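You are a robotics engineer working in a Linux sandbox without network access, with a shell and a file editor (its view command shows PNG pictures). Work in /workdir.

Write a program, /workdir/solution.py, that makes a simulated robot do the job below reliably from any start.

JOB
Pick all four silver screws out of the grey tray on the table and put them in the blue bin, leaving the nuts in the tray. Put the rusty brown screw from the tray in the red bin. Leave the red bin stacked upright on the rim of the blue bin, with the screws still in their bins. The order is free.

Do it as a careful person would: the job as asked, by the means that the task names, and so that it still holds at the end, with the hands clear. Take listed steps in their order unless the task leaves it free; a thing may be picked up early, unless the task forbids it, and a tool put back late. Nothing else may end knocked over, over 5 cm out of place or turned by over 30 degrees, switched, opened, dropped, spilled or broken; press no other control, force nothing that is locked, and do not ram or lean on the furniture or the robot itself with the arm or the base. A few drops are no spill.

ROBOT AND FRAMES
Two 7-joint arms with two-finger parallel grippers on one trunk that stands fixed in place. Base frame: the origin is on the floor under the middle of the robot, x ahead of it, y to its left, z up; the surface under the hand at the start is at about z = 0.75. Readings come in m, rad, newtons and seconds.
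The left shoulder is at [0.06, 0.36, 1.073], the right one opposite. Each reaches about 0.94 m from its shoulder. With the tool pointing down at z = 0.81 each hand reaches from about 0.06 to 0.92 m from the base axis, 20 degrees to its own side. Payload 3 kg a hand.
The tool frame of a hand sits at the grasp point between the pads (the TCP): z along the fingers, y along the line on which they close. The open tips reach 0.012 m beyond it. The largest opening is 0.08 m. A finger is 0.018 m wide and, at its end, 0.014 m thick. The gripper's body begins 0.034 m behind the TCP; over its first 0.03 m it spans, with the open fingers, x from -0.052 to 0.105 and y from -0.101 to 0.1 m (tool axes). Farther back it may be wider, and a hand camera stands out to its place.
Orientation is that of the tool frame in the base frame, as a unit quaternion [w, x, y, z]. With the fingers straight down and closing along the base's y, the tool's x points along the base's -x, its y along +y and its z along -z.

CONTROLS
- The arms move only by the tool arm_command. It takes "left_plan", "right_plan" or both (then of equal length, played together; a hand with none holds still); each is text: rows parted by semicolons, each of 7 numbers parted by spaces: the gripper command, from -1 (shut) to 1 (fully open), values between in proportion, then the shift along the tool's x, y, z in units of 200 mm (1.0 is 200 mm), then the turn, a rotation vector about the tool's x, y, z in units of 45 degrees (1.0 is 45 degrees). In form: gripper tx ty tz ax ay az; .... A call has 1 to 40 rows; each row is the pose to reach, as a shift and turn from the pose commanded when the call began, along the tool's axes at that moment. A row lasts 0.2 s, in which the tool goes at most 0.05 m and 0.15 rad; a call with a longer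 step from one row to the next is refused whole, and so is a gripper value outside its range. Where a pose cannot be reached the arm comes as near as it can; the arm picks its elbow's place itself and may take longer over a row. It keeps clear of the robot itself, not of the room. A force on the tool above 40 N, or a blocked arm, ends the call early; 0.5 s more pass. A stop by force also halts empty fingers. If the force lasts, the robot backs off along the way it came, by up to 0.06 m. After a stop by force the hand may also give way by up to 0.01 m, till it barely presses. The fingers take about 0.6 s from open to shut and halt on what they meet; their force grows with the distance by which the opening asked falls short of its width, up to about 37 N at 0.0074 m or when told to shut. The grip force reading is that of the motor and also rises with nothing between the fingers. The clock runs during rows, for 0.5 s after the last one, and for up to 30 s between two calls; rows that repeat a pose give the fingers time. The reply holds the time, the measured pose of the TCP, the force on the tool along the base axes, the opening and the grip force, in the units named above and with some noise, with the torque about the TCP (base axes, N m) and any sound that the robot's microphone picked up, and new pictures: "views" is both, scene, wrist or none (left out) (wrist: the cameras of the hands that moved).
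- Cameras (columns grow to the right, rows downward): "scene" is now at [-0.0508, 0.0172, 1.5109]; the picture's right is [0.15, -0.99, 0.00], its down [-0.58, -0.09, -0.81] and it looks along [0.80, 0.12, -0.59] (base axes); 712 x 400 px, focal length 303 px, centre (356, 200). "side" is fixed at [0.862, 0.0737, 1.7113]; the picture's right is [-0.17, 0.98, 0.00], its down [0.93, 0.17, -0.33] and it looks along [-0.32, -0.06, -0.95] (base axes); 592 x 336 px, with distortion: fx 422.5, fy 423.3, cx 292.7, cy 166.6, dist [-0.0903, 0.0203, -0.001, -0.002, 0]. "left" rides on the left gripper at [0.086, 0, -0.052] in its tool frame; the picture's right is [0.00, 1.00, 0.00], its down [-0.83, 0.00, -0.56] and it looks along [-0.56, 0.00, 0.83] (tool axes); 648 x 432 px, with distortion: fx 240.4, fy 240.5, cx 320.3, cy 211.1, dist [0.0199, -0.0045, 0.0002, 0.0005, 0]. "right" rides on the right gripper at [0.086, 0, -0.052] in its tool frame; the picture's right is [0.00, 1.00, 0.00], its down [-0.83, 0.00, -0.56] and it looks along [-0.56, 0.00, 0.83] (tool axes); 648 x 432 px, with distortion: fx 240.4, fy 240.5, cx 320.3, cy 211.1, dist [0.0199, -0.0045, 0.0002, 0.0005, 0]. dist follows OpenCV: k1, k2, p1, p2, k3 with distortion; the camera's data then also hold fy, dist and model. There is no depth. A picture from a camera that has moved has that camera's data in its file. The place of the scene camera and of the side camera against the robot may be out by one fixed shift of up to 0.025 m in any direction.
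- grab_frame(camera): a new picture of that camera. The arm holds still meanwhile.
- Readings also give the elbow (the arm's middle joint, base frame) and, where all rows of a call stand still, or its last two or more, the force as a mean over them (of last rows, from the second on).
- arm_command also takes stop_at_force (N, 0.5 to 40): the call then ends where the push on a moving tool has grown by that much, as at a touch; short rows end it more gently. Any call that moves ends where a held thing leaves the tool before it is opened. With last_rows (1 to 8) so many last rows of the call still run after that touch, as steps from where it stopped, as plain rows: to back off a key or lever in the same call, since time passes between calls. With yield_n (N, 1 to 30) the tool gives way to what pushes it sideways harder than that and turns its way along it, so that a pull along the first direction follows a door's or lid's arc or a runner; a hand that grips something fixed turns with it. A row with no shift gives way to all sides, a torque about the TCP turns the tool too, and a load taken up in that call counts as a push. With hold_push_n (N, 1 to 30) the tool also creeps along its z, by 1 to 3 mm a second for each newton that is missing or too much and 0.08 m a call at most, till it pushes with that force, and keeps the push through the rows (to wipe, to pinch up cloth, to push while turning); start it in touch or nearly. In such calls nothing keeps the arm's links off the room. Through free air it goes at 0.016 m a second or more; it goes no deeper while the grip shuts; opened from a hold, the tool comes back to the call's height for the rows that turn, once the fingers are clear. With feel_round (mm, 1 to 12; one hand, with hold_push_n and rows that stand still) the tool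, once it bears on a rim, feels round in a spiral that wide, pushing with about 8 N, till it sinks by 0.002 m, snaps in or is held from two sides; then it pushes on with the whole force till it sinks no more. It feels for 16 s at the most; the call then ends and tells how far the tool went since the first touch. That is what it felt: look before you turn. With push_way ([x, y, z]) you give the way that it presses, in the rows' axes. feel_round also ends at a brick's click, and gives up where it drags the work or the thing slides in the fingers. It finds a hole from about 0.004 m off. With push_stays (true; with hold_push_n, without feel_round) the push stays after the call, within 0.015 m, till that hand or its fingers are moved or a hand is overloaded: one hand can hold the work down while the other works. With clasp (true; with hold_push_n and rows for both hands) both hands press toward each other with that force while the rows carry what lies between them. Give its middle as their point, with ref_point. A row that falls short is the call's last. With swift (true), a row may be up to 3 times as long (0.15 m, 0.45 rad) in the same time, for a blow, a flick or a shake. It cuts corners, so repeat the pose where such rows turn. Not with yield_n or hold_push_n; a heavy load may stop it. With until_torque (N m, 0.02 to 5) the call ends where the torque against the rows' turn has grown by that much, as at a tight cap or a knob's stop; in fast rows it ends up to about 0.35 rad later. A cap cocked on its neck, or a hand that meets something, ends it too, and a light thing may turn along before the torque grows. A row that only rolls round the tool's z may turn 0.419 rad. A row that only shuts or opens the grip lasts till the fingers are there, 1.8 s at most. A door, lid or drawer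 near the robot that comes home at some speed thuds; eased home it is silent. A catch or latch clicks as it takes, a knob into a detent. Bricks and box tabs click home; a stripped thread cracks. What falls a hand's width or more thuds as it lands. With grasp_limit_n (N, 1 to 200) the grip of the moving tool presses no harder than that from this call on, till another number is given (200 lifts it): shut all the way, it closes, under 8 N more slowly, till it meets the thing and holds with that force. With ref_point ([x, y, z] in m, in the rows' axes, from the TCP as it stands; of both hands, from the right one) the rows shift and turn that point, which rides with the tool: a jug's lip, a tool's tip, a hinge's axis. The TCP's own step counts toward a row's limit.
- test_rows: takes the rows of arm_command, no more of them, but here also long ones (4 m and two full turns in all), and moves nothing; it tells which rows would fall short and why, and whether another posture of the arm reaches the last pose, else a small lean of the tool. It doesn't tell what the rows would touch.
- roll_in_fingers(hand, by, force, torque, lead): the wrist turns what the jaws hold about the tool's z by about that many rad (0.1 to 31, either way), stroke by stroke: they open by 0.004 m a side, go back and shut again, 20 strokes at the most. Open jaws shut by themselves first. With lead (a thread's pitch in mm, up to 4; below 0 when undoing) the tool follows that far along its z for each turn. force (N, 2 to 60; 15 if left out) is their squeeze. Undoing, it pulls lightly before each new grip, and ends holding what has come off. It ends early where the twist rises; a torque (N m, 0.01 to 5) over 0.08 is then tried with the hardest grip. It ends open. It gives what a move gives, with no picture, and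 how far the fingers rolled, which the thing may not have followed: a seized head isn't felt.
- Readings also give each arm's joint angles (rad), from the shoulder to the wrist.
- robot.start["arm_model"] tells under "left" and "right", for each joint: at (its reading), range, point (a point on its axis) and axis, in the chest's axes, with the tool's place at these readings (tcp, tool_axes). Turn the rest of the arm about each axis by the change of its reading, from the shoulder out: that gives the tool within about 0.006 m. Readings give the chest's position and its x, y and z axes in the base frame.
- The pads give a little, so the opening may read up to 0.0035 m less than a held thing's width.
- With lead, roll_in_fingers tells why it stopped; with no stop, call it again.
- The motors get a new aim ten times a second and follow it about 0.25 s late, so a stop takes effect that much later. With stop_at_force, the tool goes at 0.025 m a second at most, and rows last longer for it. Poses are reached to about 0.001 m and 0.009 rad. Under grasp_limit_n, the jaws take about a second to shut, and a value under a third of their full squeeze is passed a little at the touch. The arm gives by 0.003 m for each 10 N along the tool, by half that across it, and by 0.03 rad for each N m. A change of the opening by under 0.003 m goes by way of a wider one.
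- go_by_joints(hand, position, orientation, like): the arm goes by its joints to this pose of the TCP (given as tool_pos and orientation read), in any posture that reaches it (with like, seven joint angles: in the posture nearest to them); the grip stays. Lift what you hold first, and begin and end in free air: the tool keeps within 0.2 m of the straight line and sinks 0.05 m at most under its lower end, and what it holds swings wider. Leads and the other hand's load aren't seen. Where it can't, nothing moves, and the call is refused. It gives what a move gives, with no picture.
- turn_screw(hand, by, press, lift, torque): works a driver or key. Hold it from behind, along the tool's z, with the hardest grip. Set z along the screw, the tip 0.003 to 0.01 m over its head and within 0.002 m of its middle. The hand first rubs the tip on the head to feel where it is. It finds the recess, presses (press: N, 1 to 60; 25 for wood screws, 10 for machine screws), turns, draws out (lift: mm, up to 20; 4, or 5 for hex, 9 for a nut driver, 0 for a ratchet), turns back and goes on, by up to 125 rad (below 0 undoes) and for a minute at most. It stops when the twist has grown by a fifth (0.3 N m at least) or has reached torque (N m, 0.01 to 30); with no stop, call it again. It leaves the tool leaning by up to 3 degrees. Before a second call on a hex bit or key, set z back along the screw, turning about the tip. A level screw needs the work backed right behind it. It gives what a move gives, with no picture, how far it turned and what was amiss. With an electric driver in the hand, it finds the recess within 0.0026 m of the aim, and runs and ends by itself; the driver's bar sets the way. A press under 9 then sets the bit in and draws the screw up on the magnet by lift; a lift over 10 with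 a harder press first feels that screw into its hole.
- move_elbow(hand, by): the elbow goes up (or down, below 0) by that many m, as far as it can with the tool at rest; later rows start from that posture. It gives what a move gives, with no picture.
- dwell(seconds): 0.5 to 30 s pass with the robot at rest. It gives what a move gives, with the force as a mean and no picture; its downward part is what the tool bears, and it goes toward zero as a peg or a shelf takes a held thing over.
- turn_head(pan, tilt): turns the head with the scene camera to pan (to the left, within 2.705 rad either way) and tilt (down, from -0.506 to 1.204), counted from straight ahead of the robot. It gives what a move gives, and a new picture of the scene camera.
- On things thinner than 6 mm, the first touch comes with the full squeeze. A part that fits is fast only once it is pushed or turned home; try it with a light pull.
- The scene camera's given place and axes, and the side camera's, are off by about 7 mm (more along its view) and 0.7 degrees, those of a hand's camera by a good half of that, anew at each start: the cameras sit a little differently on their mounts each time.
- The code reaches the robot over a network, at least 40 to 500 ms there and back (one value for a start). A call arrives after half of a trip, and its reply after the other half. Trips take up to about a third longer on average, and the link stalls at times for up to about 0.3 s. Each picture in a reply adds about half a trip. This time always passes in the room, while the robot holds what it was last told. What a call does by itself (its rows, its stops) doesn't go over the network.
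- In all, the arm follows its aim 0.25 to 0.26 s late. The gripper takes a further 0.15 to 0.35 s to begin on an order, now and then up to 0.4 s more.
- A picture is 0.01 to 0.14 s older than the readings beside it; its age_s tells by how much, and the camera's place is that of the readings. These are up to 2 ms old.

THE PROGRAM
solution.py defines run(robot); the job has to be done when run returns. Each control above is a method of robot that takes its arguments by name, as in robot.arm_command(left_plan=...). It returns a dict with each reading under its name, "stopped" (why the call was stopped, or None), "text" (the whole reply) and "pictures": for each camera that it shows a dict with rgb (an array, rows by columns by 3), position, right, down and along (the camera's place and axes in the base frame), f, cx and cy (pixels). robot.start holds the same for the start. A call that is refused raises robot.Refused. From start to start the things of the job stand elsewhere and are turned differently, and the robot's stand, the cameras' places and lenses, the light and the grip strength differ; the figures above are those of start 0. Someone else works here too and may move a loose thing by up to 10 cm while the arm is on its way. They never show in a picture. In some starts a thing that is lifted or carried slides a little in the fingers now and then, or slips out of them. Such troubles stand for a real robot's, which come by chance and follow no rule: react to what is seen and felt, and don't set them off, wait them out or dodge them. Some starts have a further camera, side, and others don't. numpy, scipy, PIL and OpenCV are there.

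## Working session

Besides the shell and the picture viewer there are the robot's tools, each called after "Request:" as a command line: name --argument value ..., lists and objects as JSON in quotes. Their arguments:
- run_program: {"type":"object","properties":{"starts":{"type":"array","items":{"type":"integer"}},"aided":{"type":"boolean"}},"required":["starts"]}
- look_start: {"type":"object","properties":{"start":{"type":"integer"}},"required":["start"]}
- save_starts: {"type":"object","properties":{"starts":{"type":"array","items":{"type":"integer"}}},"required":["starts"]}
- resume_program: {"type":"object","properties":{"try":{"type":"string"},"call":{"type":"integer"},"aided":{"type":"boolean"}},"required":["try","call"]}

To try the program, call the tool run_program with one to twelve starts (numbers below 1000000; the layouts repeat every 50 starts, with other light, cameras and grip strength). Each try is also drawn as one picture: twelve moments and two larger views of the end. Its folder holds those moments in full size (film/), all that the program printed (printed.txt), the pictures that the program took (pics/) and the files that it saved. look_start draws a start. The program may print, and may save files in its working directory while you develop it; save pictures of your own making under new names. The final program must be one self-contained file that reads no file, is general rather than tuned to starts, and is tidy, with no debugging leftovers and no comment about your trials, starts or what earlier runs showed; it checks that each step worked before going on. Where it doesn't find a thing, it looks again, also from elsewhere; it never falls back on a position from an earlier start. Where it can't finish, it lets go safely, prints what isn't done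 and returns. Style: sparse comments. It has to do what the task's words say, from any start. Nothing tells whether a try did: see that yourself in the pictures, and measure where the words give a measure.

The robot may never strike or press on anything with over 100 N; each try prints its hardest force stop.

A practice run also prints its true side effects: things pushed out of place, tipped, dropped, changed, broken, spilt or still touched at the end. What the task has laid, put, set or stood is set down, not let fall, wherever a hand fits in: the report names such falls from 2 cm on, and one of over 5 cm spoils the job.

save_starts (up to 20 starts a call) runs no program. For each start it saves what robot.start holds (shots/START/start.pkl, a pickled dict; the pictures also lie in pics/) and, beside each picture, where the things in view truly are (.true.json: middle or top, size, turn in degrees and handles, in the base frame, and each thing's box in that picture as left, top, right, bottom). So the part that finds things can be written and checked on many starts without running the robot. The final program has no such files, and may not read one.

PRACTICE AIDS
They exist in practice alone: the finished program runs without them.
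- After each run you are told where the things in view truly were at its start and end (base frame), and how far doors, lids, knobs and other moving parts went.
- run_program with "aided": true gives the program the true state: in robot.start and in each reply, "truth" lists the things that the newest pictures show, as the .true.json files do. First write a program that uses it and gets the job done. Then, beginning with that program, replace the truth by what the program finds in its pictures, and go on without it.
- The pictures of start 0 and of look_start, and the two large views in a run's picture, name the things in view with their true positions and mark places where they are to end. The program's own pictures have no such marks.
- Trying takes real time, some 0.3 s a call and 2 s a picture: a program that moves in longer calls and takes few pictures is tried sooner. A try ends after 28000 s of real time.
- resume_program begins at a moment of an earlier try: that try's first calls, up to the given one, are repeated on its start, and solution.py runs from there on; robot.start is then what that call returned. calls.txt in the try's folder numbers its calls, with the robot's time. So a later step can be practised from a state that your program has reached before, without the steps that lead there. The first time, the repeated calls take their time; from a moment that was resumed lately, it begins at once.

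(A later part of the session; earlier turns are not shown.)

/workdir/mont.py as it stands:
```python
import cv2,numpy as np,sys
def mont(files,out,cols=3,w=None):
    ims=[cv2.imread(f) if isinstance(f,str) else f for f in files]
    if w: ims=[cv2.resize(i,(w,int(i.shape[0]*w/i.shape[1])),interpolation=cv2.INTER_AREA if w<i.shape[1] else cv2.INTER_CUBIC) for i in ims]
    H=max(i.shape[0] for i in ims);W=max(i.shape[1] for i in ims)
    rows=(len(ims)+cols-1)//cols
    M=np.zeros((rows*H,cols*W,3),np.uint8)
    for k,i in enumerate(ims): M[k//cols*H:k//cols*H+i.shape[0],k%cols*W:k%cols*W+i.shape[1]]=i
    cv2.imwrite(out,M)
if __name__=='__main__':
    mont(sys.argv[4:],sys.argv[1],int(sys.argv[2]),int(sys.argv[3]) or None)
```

View /workdir/v/a.png

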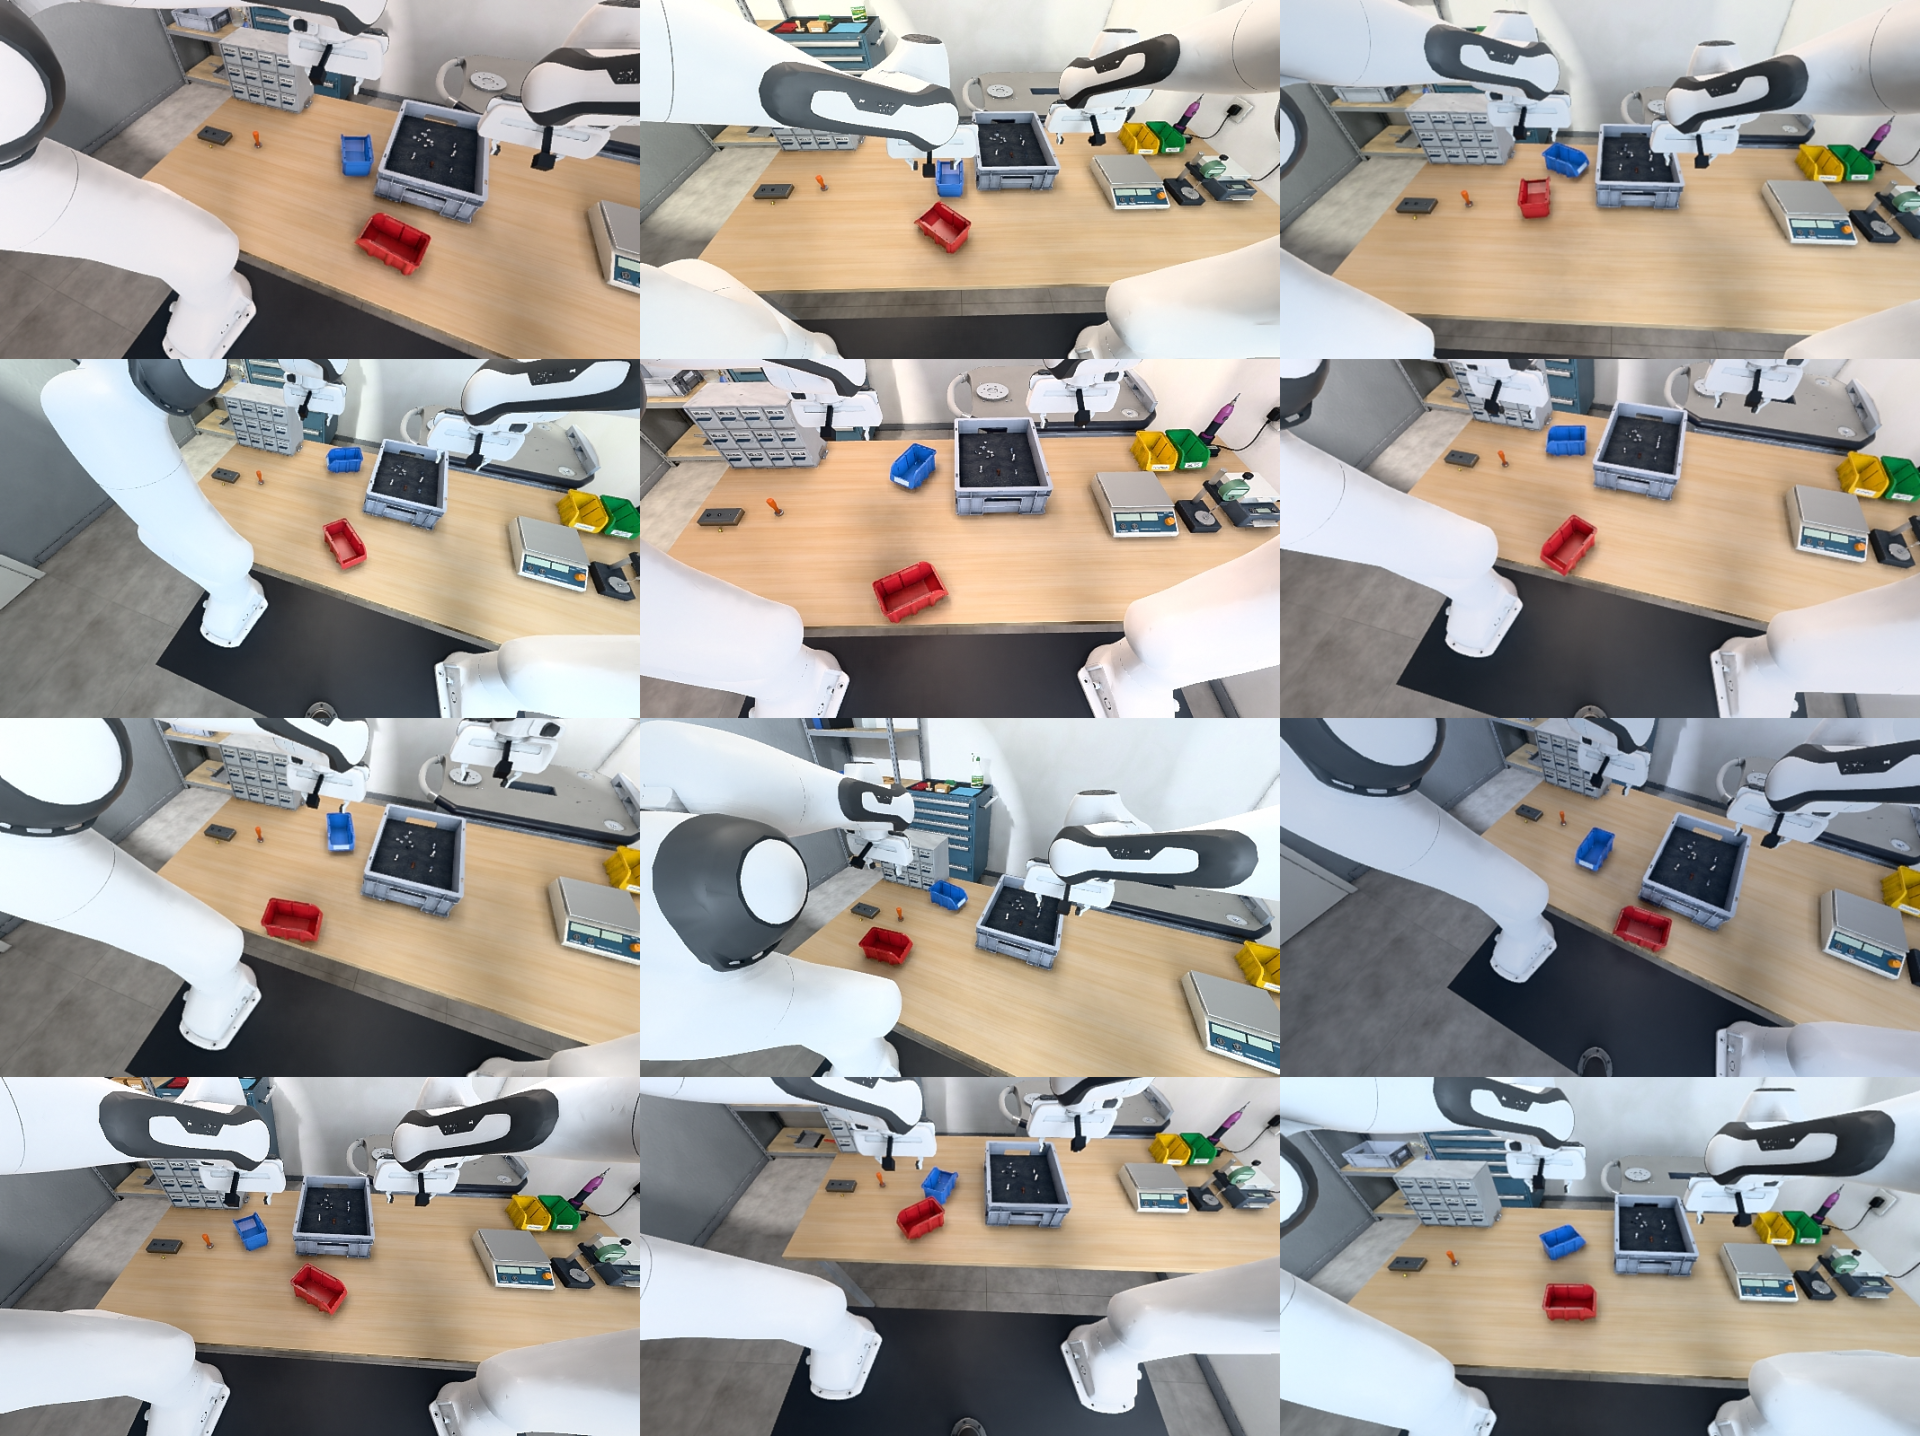

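View /workdir/v/b.png

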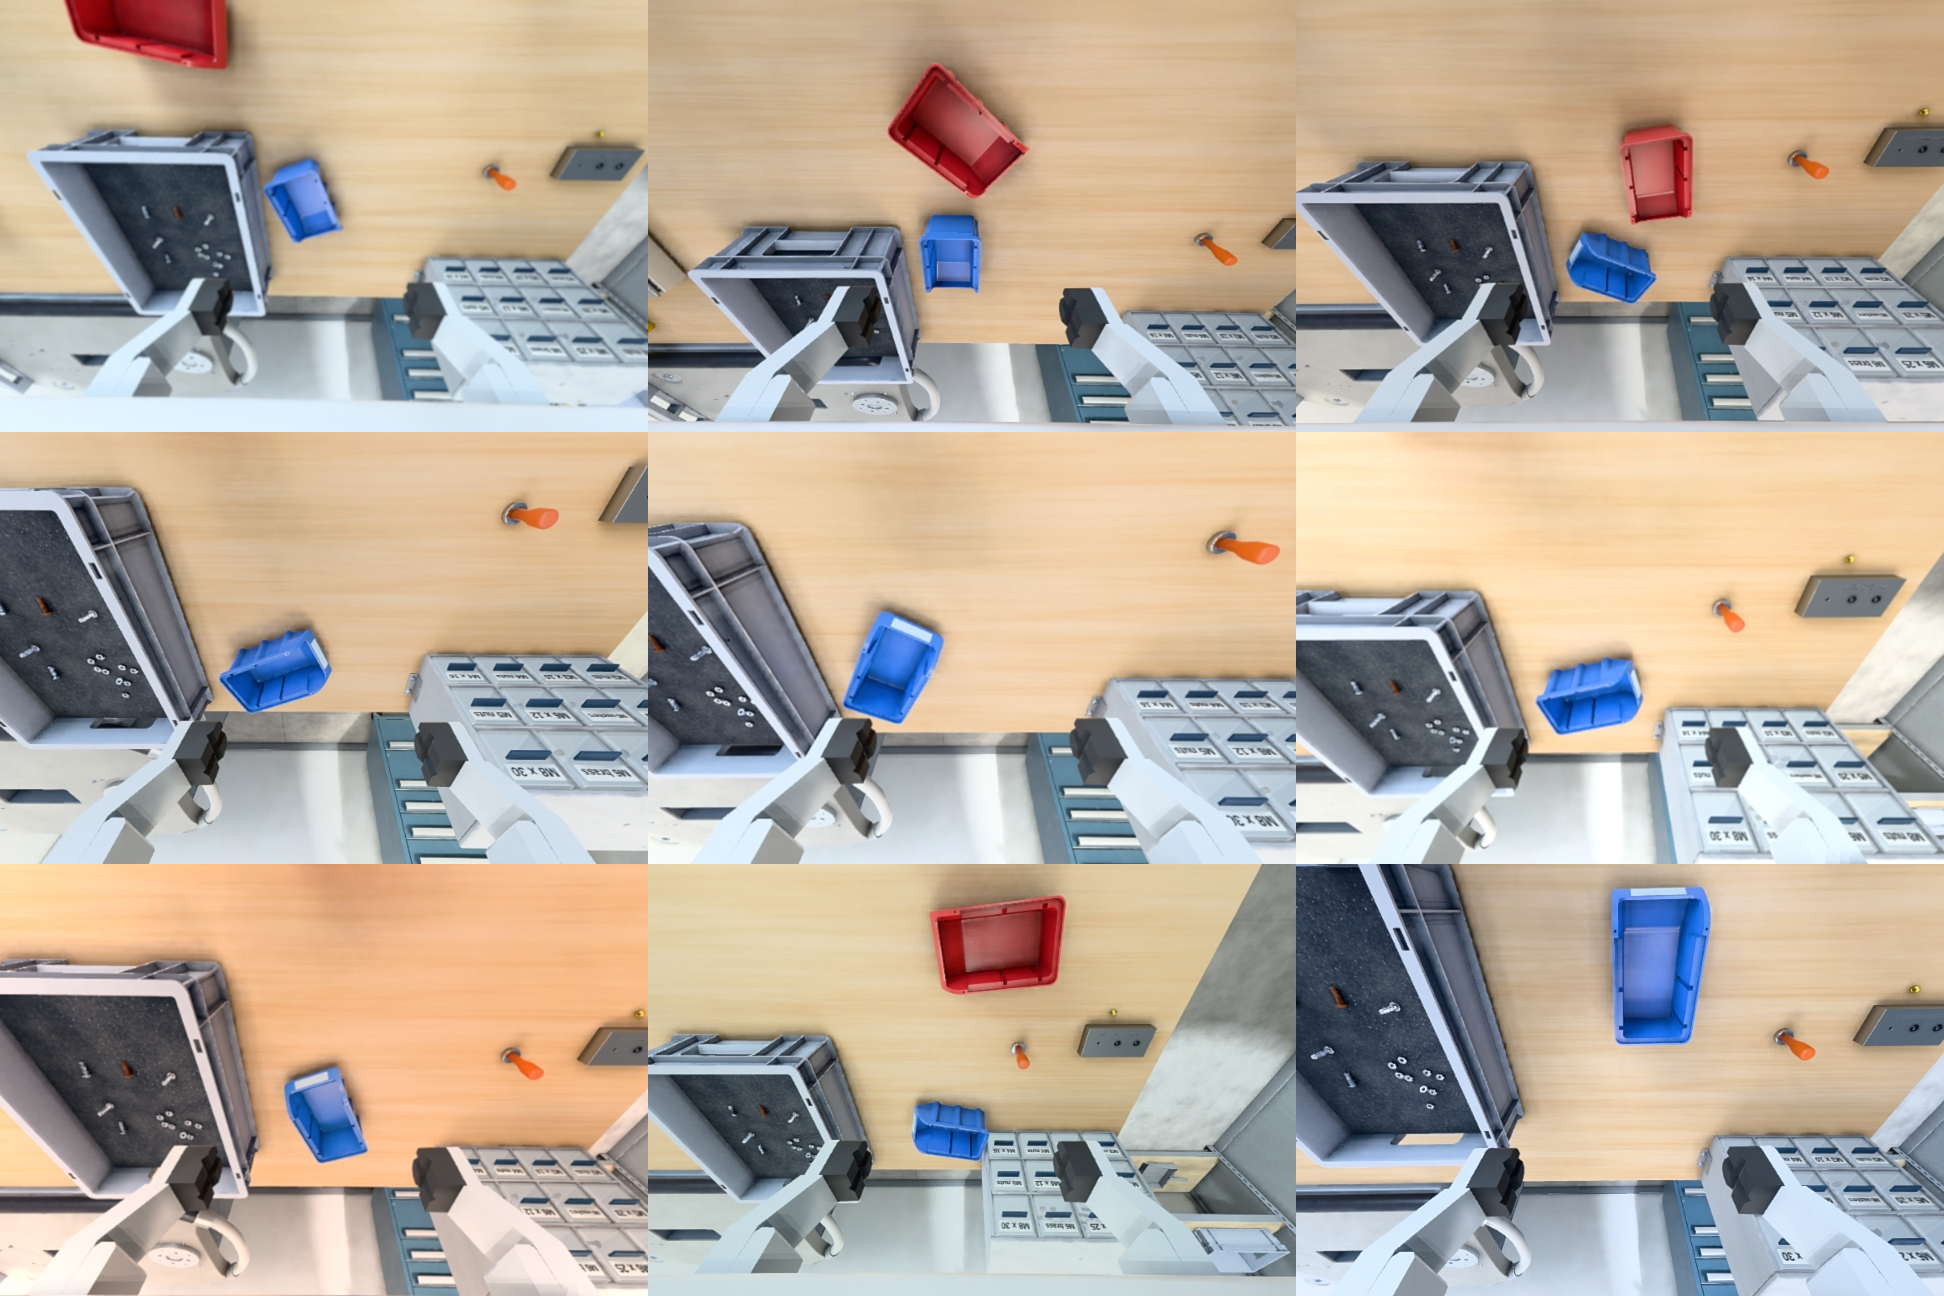

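View /workdir/v/c.png

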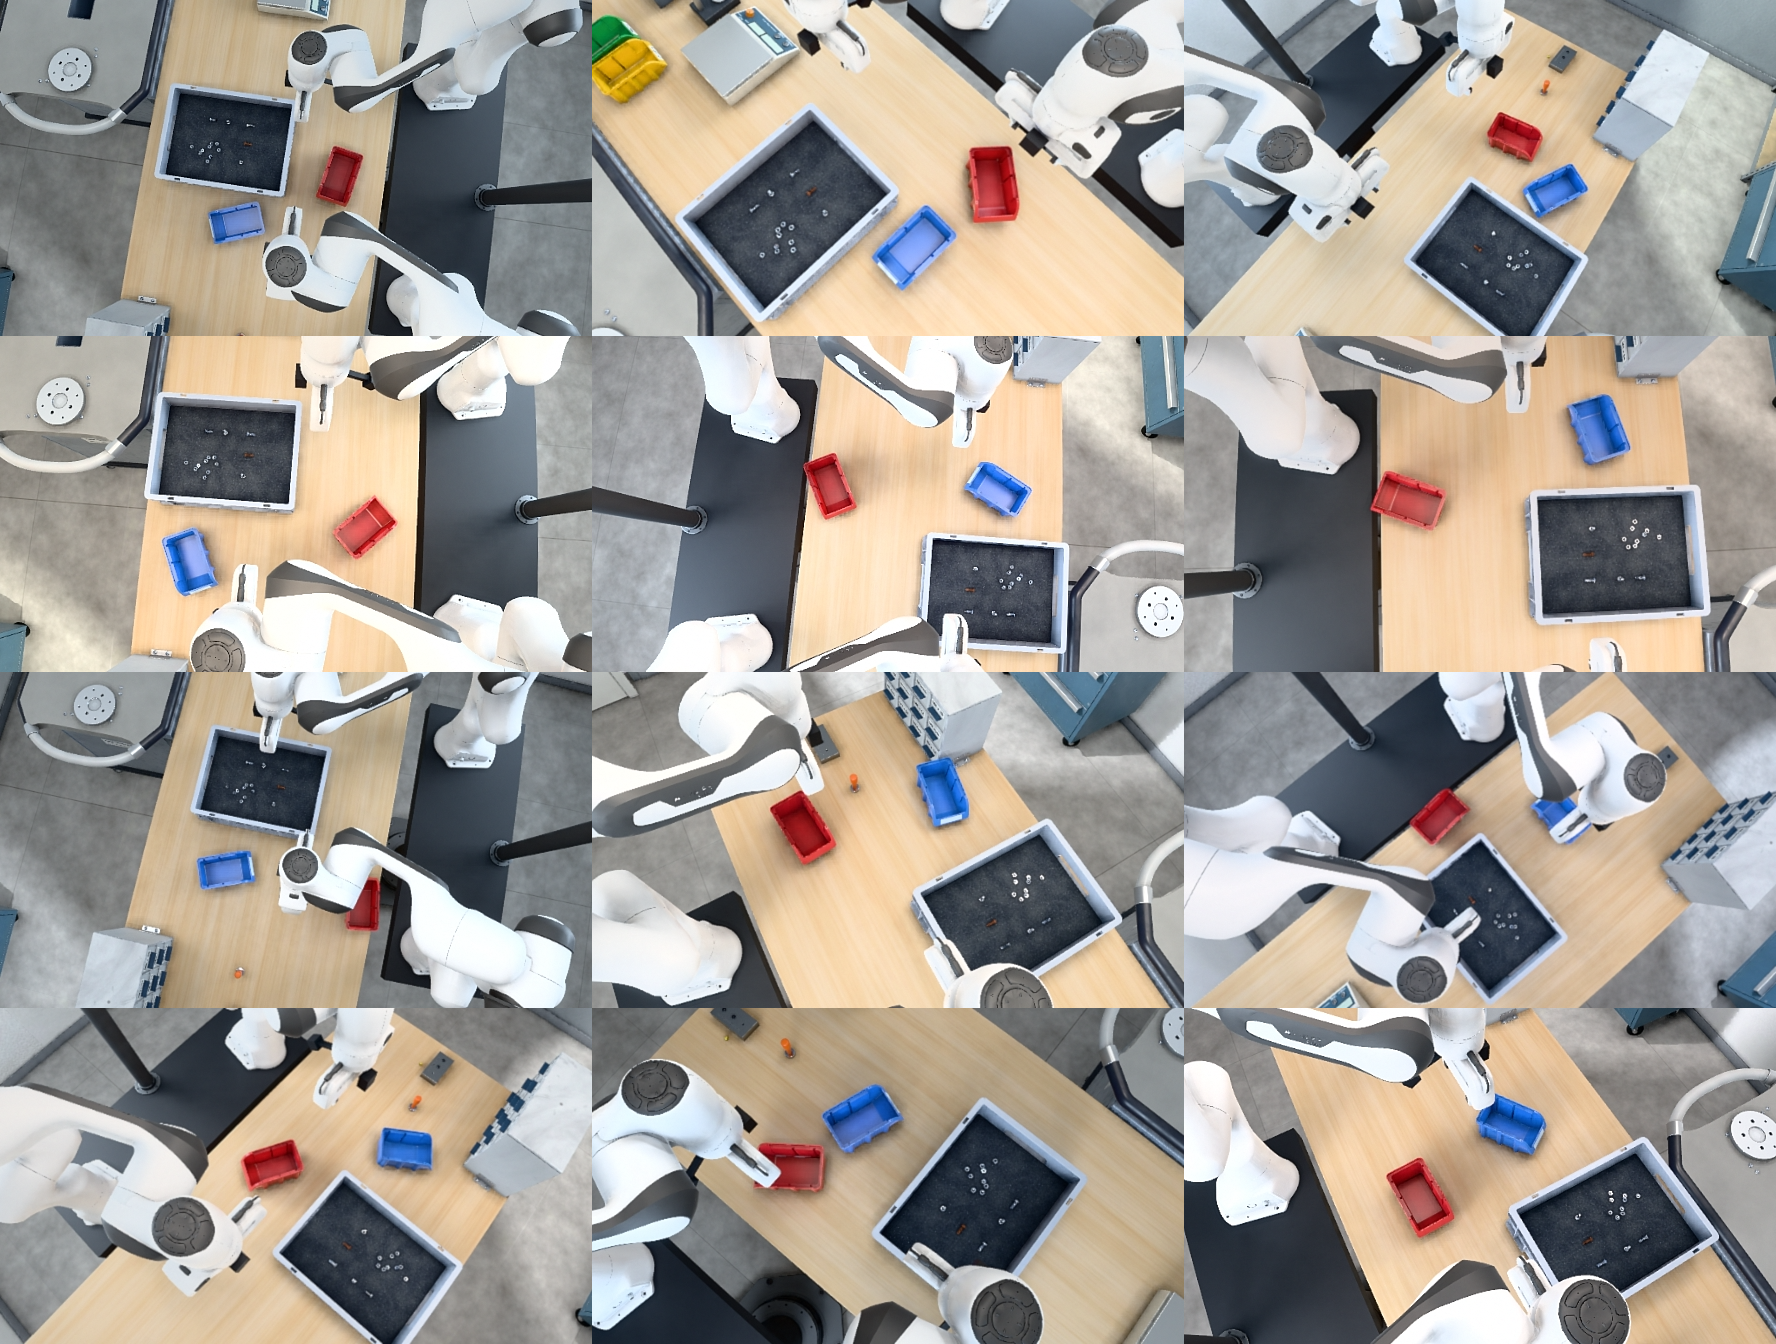

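```bash
cd /workdir; mkdir -p dev; cat > dev/xlib.py <<'E'
import numpy as np, pickle, json
from scipy.spatial.transform import Rotation as Rot
def quat2R(q): return Rot.from_quat([q[1],q[2],q[3],q[0]]).as_matrix()
def R2quat(R):
    q=Rot.from_matrix(R).as_quat(); return [float(q[3]),float(q[0]),float(q[1]),float(q[2])]
DOWN=np.diag([-1.,1,-1])
def Rz(a): return Rot.from_euler('z',a).as_matrix()
def Rx(a): return Rot.from_euler('x',a).as_matrix()
def Ry(a): return Rot.from_euler('y',a).as_matrix()
class X:
    def __init__(s,robot):
        s.r=robot; s.last=robot.start; s.grip={'left':1.,'right':1.}; s.log=[]
    def pose(s,h): return np.array(s.last[h+'_tool_pos']),quat2R(s.last[h+'_orientation'])
    def goto(s,h,p,R,grip=None,step=0.04,**kw):
        if grip is not None: s.grip[h]=grip
        p0,R0=s.pose(h)
        d=R0.T@(np.array(p)-p0); w=Rot.from_matrix(R0.T@R).as_rotvec()
        n=max(1,int(np.ceil(max(np.linalg.norm(d)/step,np.linalg.norm(w)/0.13))))
        rows=[[s.grip[h],*(d*k/n/0.2),*(w*k/n/(np.pi/4))] for k in range(1,n+1)]
        txt=';'.join(' '.join('%.5f'%v for v in r) for r in rows)
        s.last=s.r.arm_command(**{h+'_plan':txt},**kw)
        p1,R1=s.pose(h)
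        print(h,'goto',np.round(p,4),'err',np.round((p1-p)*1000,1),np.round(Rot.from_matrix(R.T@R1).as_rotvec(),4),s.last['stopped'],'t',s.last['time_s'],'F',s.last[h+'_wrist_force'],'q',s.last[h+'_joint angles'])
        return s.last
    def snap(s,cam,tag=''):
        r=s.r.grab_frame(camera=cam); s.log.append((tag,cam,r)); return r
    def save(s,name='log.pkl'): pickle.dump(s.log,open(name,'wb'))
def truth(r,name): 
    t=r['truth']
    t=t['things'] if isinstance(t,dict) else t
    return [x for x in t if x['name']==name]
CAM=np.array([0.086,0,-0.052]); ALONG=np.array([-0.562,0,0.827])
def look_pose(target,dist,az,el):
    """camera at azimuth az, elevation el from the target"""
    tilt=np.pi/2-el-np.arcsin(0.562)
    R=Rz(az+np.pi)@Ry(-tilt)@DOWN
    c=np.array(target)-R@ALONG*dist
    return c-R@CAM,R
E
cat dev/xlib.py > solution.py; cat >> solution.py <<'E'
def run(robot):
    x=X(robot)
    print(type(robot.start['truth']), str(robot.start['truth'])[:300])
    b=truth(robot.start,'blue parts bin')[0]; c=np.array(b['centre'])
    for az,el,d in [(180,90,.2),(180,56,.2),(180,35,.24),(135,56,.2),(90,56,.2),(90,35,.24),(90,90,.2),(45,56,.2),(225,56,.2),(270,56,.2),(270,35,.22),(315,56,.2)]:
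        p,R=look_pose(c+[0,0,.02],d,np.radians(az),np.radians(el))
        if az==225:
            x.goto('left',p+[0,0,.05],look_pose(c,d,np.radians(135),np.radians(el))[1])
        x.goto('left',p,R)
        r=x.snap('left',f'{az}_{el}')
    print(r['text'])
    x.goto('left',[.45,.35,1.05],DOWN)
    s=[np.array(t['centre']) for t in truth(robot.start,'button head screw')]
    t=np.array(truth(robot.start,'grey tray')[0]['centre'])
    x.goto('right',t+[0,0,.2],DOWN); x.snap('right','tray')
    x.goto('right',t+[0,0,.12],DOWN); x.snap('right','tray')
    x.goto('right',t+[-.05,0,.075],DOWN); x.snap('right','tray')
    x.goto('right',t+[-.02,-.03,.075],DOWN,grip=-.3); x.snap('right','tray')
    x.goto('right',t+[-.02,-.03,.2],DOWN,grip=-1); x.snap('right','tray')
    print(robot.test_rows(right_plan='-1 -3 0 0 0 0 0')['text'])
    x.save()
E
```

```text
(no output)
```

Request:
run_program --starts '[9]' --aided true

```text
start 9: the program ran to its end; ended at 54 s after 37 calls; force stops 0; side effects: none; picture: runs/003_start9/film.png
truly, at the start (base frame, m): button head screw middle [0.506, 0.01, 0.826], turned -90.0 degrees; blue parts bin middle [0.472, 0.333, 0.787], turned -89.0 degrees; button head screw middle [0.494, -0.11, 0.819], turned -90.0 degrees; button head screw middle [0.566, -0.11, 0.826], turned -90.0 degrees; button head screw middle [0.614, -0.11, 0.819], turned -90.0 degrees; rusty screw middle [0.494, -0.05, 0.819], turned -90.0 degrees; red parts bin middle [0.235, 0.038, 0.787], turned -174.0 degrees; blue bin's stacking rim top [0.473, 0.333, 0.819], turned -89.0 degrees; hex nut middle [0.591, -0.037, 0.817], turned -71.0 degrees; hex nut middle [0.582, -0.018, 0.817], turned -105.0 degrees; hex nut middle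 [0.608, -0.035, 0.817], turned -48.0 degrees; grey tray middle [0.556, -0.05, 0.809], turned -90.0 degrees; hex nut middle [0.613, -0.024, 0.817], turned -85.0 degrees; foam insert middle [0.556, -0.05, 0.784], turned -90.0 degrees; hex nut middle [0.604, 0.007, 0.817], turned -62.0 degrees; hex nut middle [0.633, -0.009, 0.82], turned -139.0 degrees
truly, at the end (base frame, m): button head screw middle [0.506, 0.01, 0.826], turned -90.0 degrees; blue parts bin middle [0.472, 0.333, 0.787], turned -89.0 degrees; button head screw middle [0.494, -0.11, 0.819], turned -90.0 degrees; button head screw middle [0.566, -0.11, 0.826], turned -90.0 degrees; button head screw middle [0.614, -0.11, 0.819], turned -90.0 degrees; rusty screw middle [0.494, -0.05, 0.819], turned -90.0 degrees; red parts bin middle [0.235, 0.038, 0.787], turned -174.0 degrees; blue bin's stacking rim top [0.473, 0.333, 0.819], turned -89.0 degrees; hex nut middle [0.591, -0.037, 0.817], turned -71.0 degrees; hex nut middle [0.582, -0.018, 0.817], turned -105.0 degrees; hex nut middle [0.608, -0.035, 0.817], turned -48.0 degrees; hex nut middle [0.613, -0.024, 0.817], turned -85.0 degrees; grey tray middle [0.556, -0.05, 0.809], turned -90.0 degrees; hex nut middle [0.604, 0.007, 0.817], turned -62.0 degrees; hex nut middle [0.633, -0.009, 0.82], turned -139.0 degrees; foam insert middle [0.556, -0.05, 0.784], turned -90.0 degrees
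 0.0065 -0.0028] None t 11.6 F [0.4, -0.3, -0.3] q [1.208, -0.412, -1.276, 2.649, -0.639, 0.717, -1.105]
left goto [0.472  0.4307 0.9266] err [ 0.7 -0.  -0.4] [ 0.003  -0.0037  0.0009] None t 13.5 F [-0.5, -0.6, 0.4] q [1.155, -0.719, -1.51, 2.567, -0.511, 0.827, -1.475]
left goto [0.472  0.2911 0.9156] err [ 0.6 -1.4  0.1] [ 0.004   0.0033 -0.0032] None t 16.4 F [0.2, 0.1, -0.3] q [1.326, 0.028, -0.97, 2.505, -0.665, 0.972, -0.73]
left goto [0.4904 0.3514 0.9205] err [-0.2  1.4 -0.7] [-0.0063 -0.0038  0.004 ] None t 19.5 F [1.2, 0.3, 0.0] q [1.363, -0.412, -1.408, 2.588, -0.634, 0.724, -1.888]
left goto [0.4536 0.3146 0.9705] err [-0.  -0.1  0.1] [-0.0055 -0.0011 -0.0077] None t 23.4 F [0.4, 0.1, -0.7] q [0.909, -0.433, -0.822, 2.67, -0.438, 0.824, -0.337]
left goto [0.4536 0.3146 0.9205] err [-0.1 -0.1  0.7] [-0.0068  0.0025  0.0013] None t 26.8 F [0.7, -0.3, -0.1] q [0.695, -0.215, -0.613, 2.716, -0.209, 0.623, 1.049]
left goto [0.472  0.307  0.9205] err [-0.5 -0.2 -0.5] [ 0.     -0.0006 -0.0014] None t 29.6 F [0.0, 0.2, -0.3] q [0.606, -0.145, -0.494, 2.669, -0.115, 0.604, 1.782]
left goto [0.472  0.2517 0.9151] err [ 0.4 -0.1 -0.2] [0.003  0.0019 0.0009] None t 34.1 F [-0.2, 0.9, 0.4] q [-1.15, -0.716, 1.58, 2.529, 0.524, 0.836, 1.55]
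left goto [0.4904 0.3146 0.9205] err [-0.2  0.3  0.6] [-0.0037 -0.0019  0.0031] None t 36.8 F [1.0, -0.1, 0.7] q [-1.316, -0.588, 1.471, 2.552, 0.831, 0.852, 1.864]
taken
left goto [0.45 0.35 1.05] err [-1.   0.  -0.3] [ 0.004 -0.01   0.004] None t 41.9 F [-0.1, -0.7, 0.3] q [-0.668, -0.588, 0.654, 2.588, 0.401, 1.065, -0.304]
right goto [ 0.556 -0.05   1.009] err [ 1.3 -1.   1.2] [0. 0. 0.] None t 44.1 F [0.1, -0.9, 0.8] q [0.405, 0.175, 0.157, 2.009, -0.033, 0.96, 0.579]
right goto [ 0.556 -0.05   0.929] err [-1.2  1.4 -1.2] [0. 0. 0.] None t 46.8 F [-0.6, 0.4, 0.3] q [0.414, 0.293, 0.152, 2.079, -0.063, 0.773, 0.604]
right goto [ 0.506 -0.05   0.884] err [-0.9 -0.4  0.6] [ 0.    -0.002  0.002] None t 48.6 F [0.5, -0.2, 0.5] q [0.443, 0.272, 0.162, 2.251, -0.077, 0.62, 0.661]
right goto [ 0.536 -0.08   0.884] err [ 0.5 -0.1 -0.5] [0.    0.002 0.   ] None t 50.9 F [0.0, -0.1, -0.2] q [0.389, 0.3, 0.14, 2.211, -0.07, 0.635, 0.578]
right goto [ 0.536 -0.08   1.009] err [ 1.   0.  -0.1] [0. 0. 0.] None t 53.0 F [-0.4, 0.5, 0.3] q [0.375, 0.084, 0.159, 2.133, -0.016, 0.925, 0.543]
right hand would fall short: row 1 (row 1: the arm is stretched; short by 0.335 m and 0.0 rad; no clear posture reaches the last pose from here)
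```

```bash
cd /workdir; ls runs/*; ls runs/003_start9/pics; head -c 2500 runs/003_start9/printed.txt; cat runs/003_start9/calls.txt | head -10 | cut -c1-300; python3 mont.py v/a.png 3 0 $(ls runs/003_start9/pics/*left.png | tail -12);  python3 mont.py v/b.png 3 0 $(ls runs/003_start9/pics/*right.png)
```

```text
calls.txt
film
film.png
log.pkl
pics
printed.txt
solution.py
000_left.json
000_left.png
000_right.json
000_right.png
000_scene.json
000_scene.png
000_side.json
000_side.png
002_left.json
002_left.png
004_left.json
004_left.png
007_left.json
007_left.png
009_left.json
009_left.png
012_left.json
012_left.png
014_left.json
014_left.png
016_left.json
016_left.png
019_left.json
019_left.png
023_left.json
023_left.png
026_left.json
026_left.png
028_left.json
028_left.png
031_left.json
031_left.png
035_right.json
035_right.png
037_right.json
037_right.png
040_right.json
040_right.png
042_right.json
042_right.png
045_right.json
045_right.png
<class 'list'> [{'name': 'button head screw', 'centre': [0.506, 0.01, 0.826], 'size': [0.012, 0.012, 0.024], 'yaw': -90.0, 'tilt': 0, 'foot_top_z': [0.814, 0.838]}, {'name': 'blue parts bin', 'centre': [0.472, 0.333, 0.787], 'size': [0.102, 0.17, 0.075], 'yaw': -89.0, 'tilt': 0, 'foot_top_z': [0.75, 0.825]}, {'nam
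left goto [0.5139 0.333  0.9156] err [-0.2 -0.8  0.4] [ 0.0013 -0.0001  0.0025] None t 1.7 F [0.4, -0.5, 0.9] q [0.014, 0.293, 0.037, 2.07, 0.019, 1.377, 0.04]
left goto [0.446  0.333  0.9205] err [-0.1  0.2 -0.7] [-0.004  -0.0014 -0.002 ] None t 4.1 F [0.4, 0.0, -1.1] q [0.024, -0.208, 0.049, 2.756, 0.009, 0.595, 0.066]
left goto [0.3743 0.333  0.9266] err [19.5  1.5 -2.2] [ 0.0016  0.0983 -0.0023] None t 6.4 F [0.1, 0.4, -0.3] q [0.499, -0.513, -0.637, 3.03, -0.812, 0.372, 0.627]
left goto [0.4536 0.3514 0.9205] err [ 0.7 -1.2  0.3] [0.0057 0.0051 0.0068] None t 9.1 F [0.4, 0.7, -0.2] q [1.025, -0.347, -1.068, 2.702, -0.496, 0.684, -0.408]
left goto [0.472  0.359  0.9205] err [-1.   0.6  0.5] [-0.0071  0.0065 -0.0028] None t 11.6 F [0.4, -0.3, -0.3] q [1.208, -0.412, -1.276, 2.649, -0.639, 0.717, -1.105]
left goto [0.472  0.4307 0.9266] err [ 0.7 -0.  -0.4] [ 0.003  -0.0037  0.0009] None t 13.5 F [-0.5, -0.6, 0.4] q [1.155, -0.719, -1.51, 2.567, -0.511, 0.827, -1.475]
left goto [0.472  0.2911 0.9156] err [ 0.6 -1.4  0.1] [ 0.004   0.0033 -0.0032] None t 16.4 F [0.2, 0.1, -0.3] q [1.326, 0.028, -0.97, 2.505, -0.665, 0.972, -0.73]
left goto [0.4904 0.3514 0.9205] err [-0.2  1.4 -0.7] [-0.0063 -0.0038  0.004 ] None t 19.5 F [1.2, 0.3, 0.0] q [1.363, -0.412, -1.408, 2.588, -0.634, 0.724, -1.888]
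left goto [0.4536 0.3146 0.9705] err [-0.  -0.1  0.1] [-0.0055 -0.0011 -0.0077] None t 23.4 F [0.4, 0.1, -0.7] q [0.909, -0.433, -0.822, 2.67, -0.438, 0.824, -0.337]
left goto [0.4536 0.3146 0.9205] err [-0.1 -0.1  0.7] [-0.0068  0.0025  0.0013] None t 26.8 F [0.7, -0.3, -0.1] q [0.695, -0.215, -0.613, 2.716, -0.209, 0.623, 1.049]
left goto [0.472  0.307  0.9205] err [-0.5 -0.2 -0.5] [ 0.     -0.0006 -0.0014] None t 29.6 F [0.0, 0.2, -0.3] q [0.606, -0.145, -0.494, 2.669, -0.115, 0.604, 1.782]
left goto [0.472  0.2517 0.9151] err [ 0.4 -0.1 -0.2] [0.003  0.0019 0.0009] None t 34.1 F [-0.2, 0.9, 0.4] q [-1.15, -0.716, 1.58, 2.529, 0.524, 0.836, 1.55]
left goto [0.4904 0.3146 0.9205] err [-0.2  0.3  0.6] [-0.0037 -0.0019  0.0031] None t 36.8 F [1.0, -0.1, 0.7] q [-1.316, -0.588, 1.471, 2.552, 0.831, 0.852, 1.864]
taken
left goto [0.45 0.35 1.05] err [-1.   0.1 1.7 s arm_command
2 2.0 s grab_frame
3 4.1 s arm_command
4 4.4 s grab_frame
5 6.4 s arm_command
6 6.7 s grab_frame
7 9.1 s arm_command
8 9.4 s grab_frame
9 11.6 s arm_command
10 11.9 s grab_frame
```

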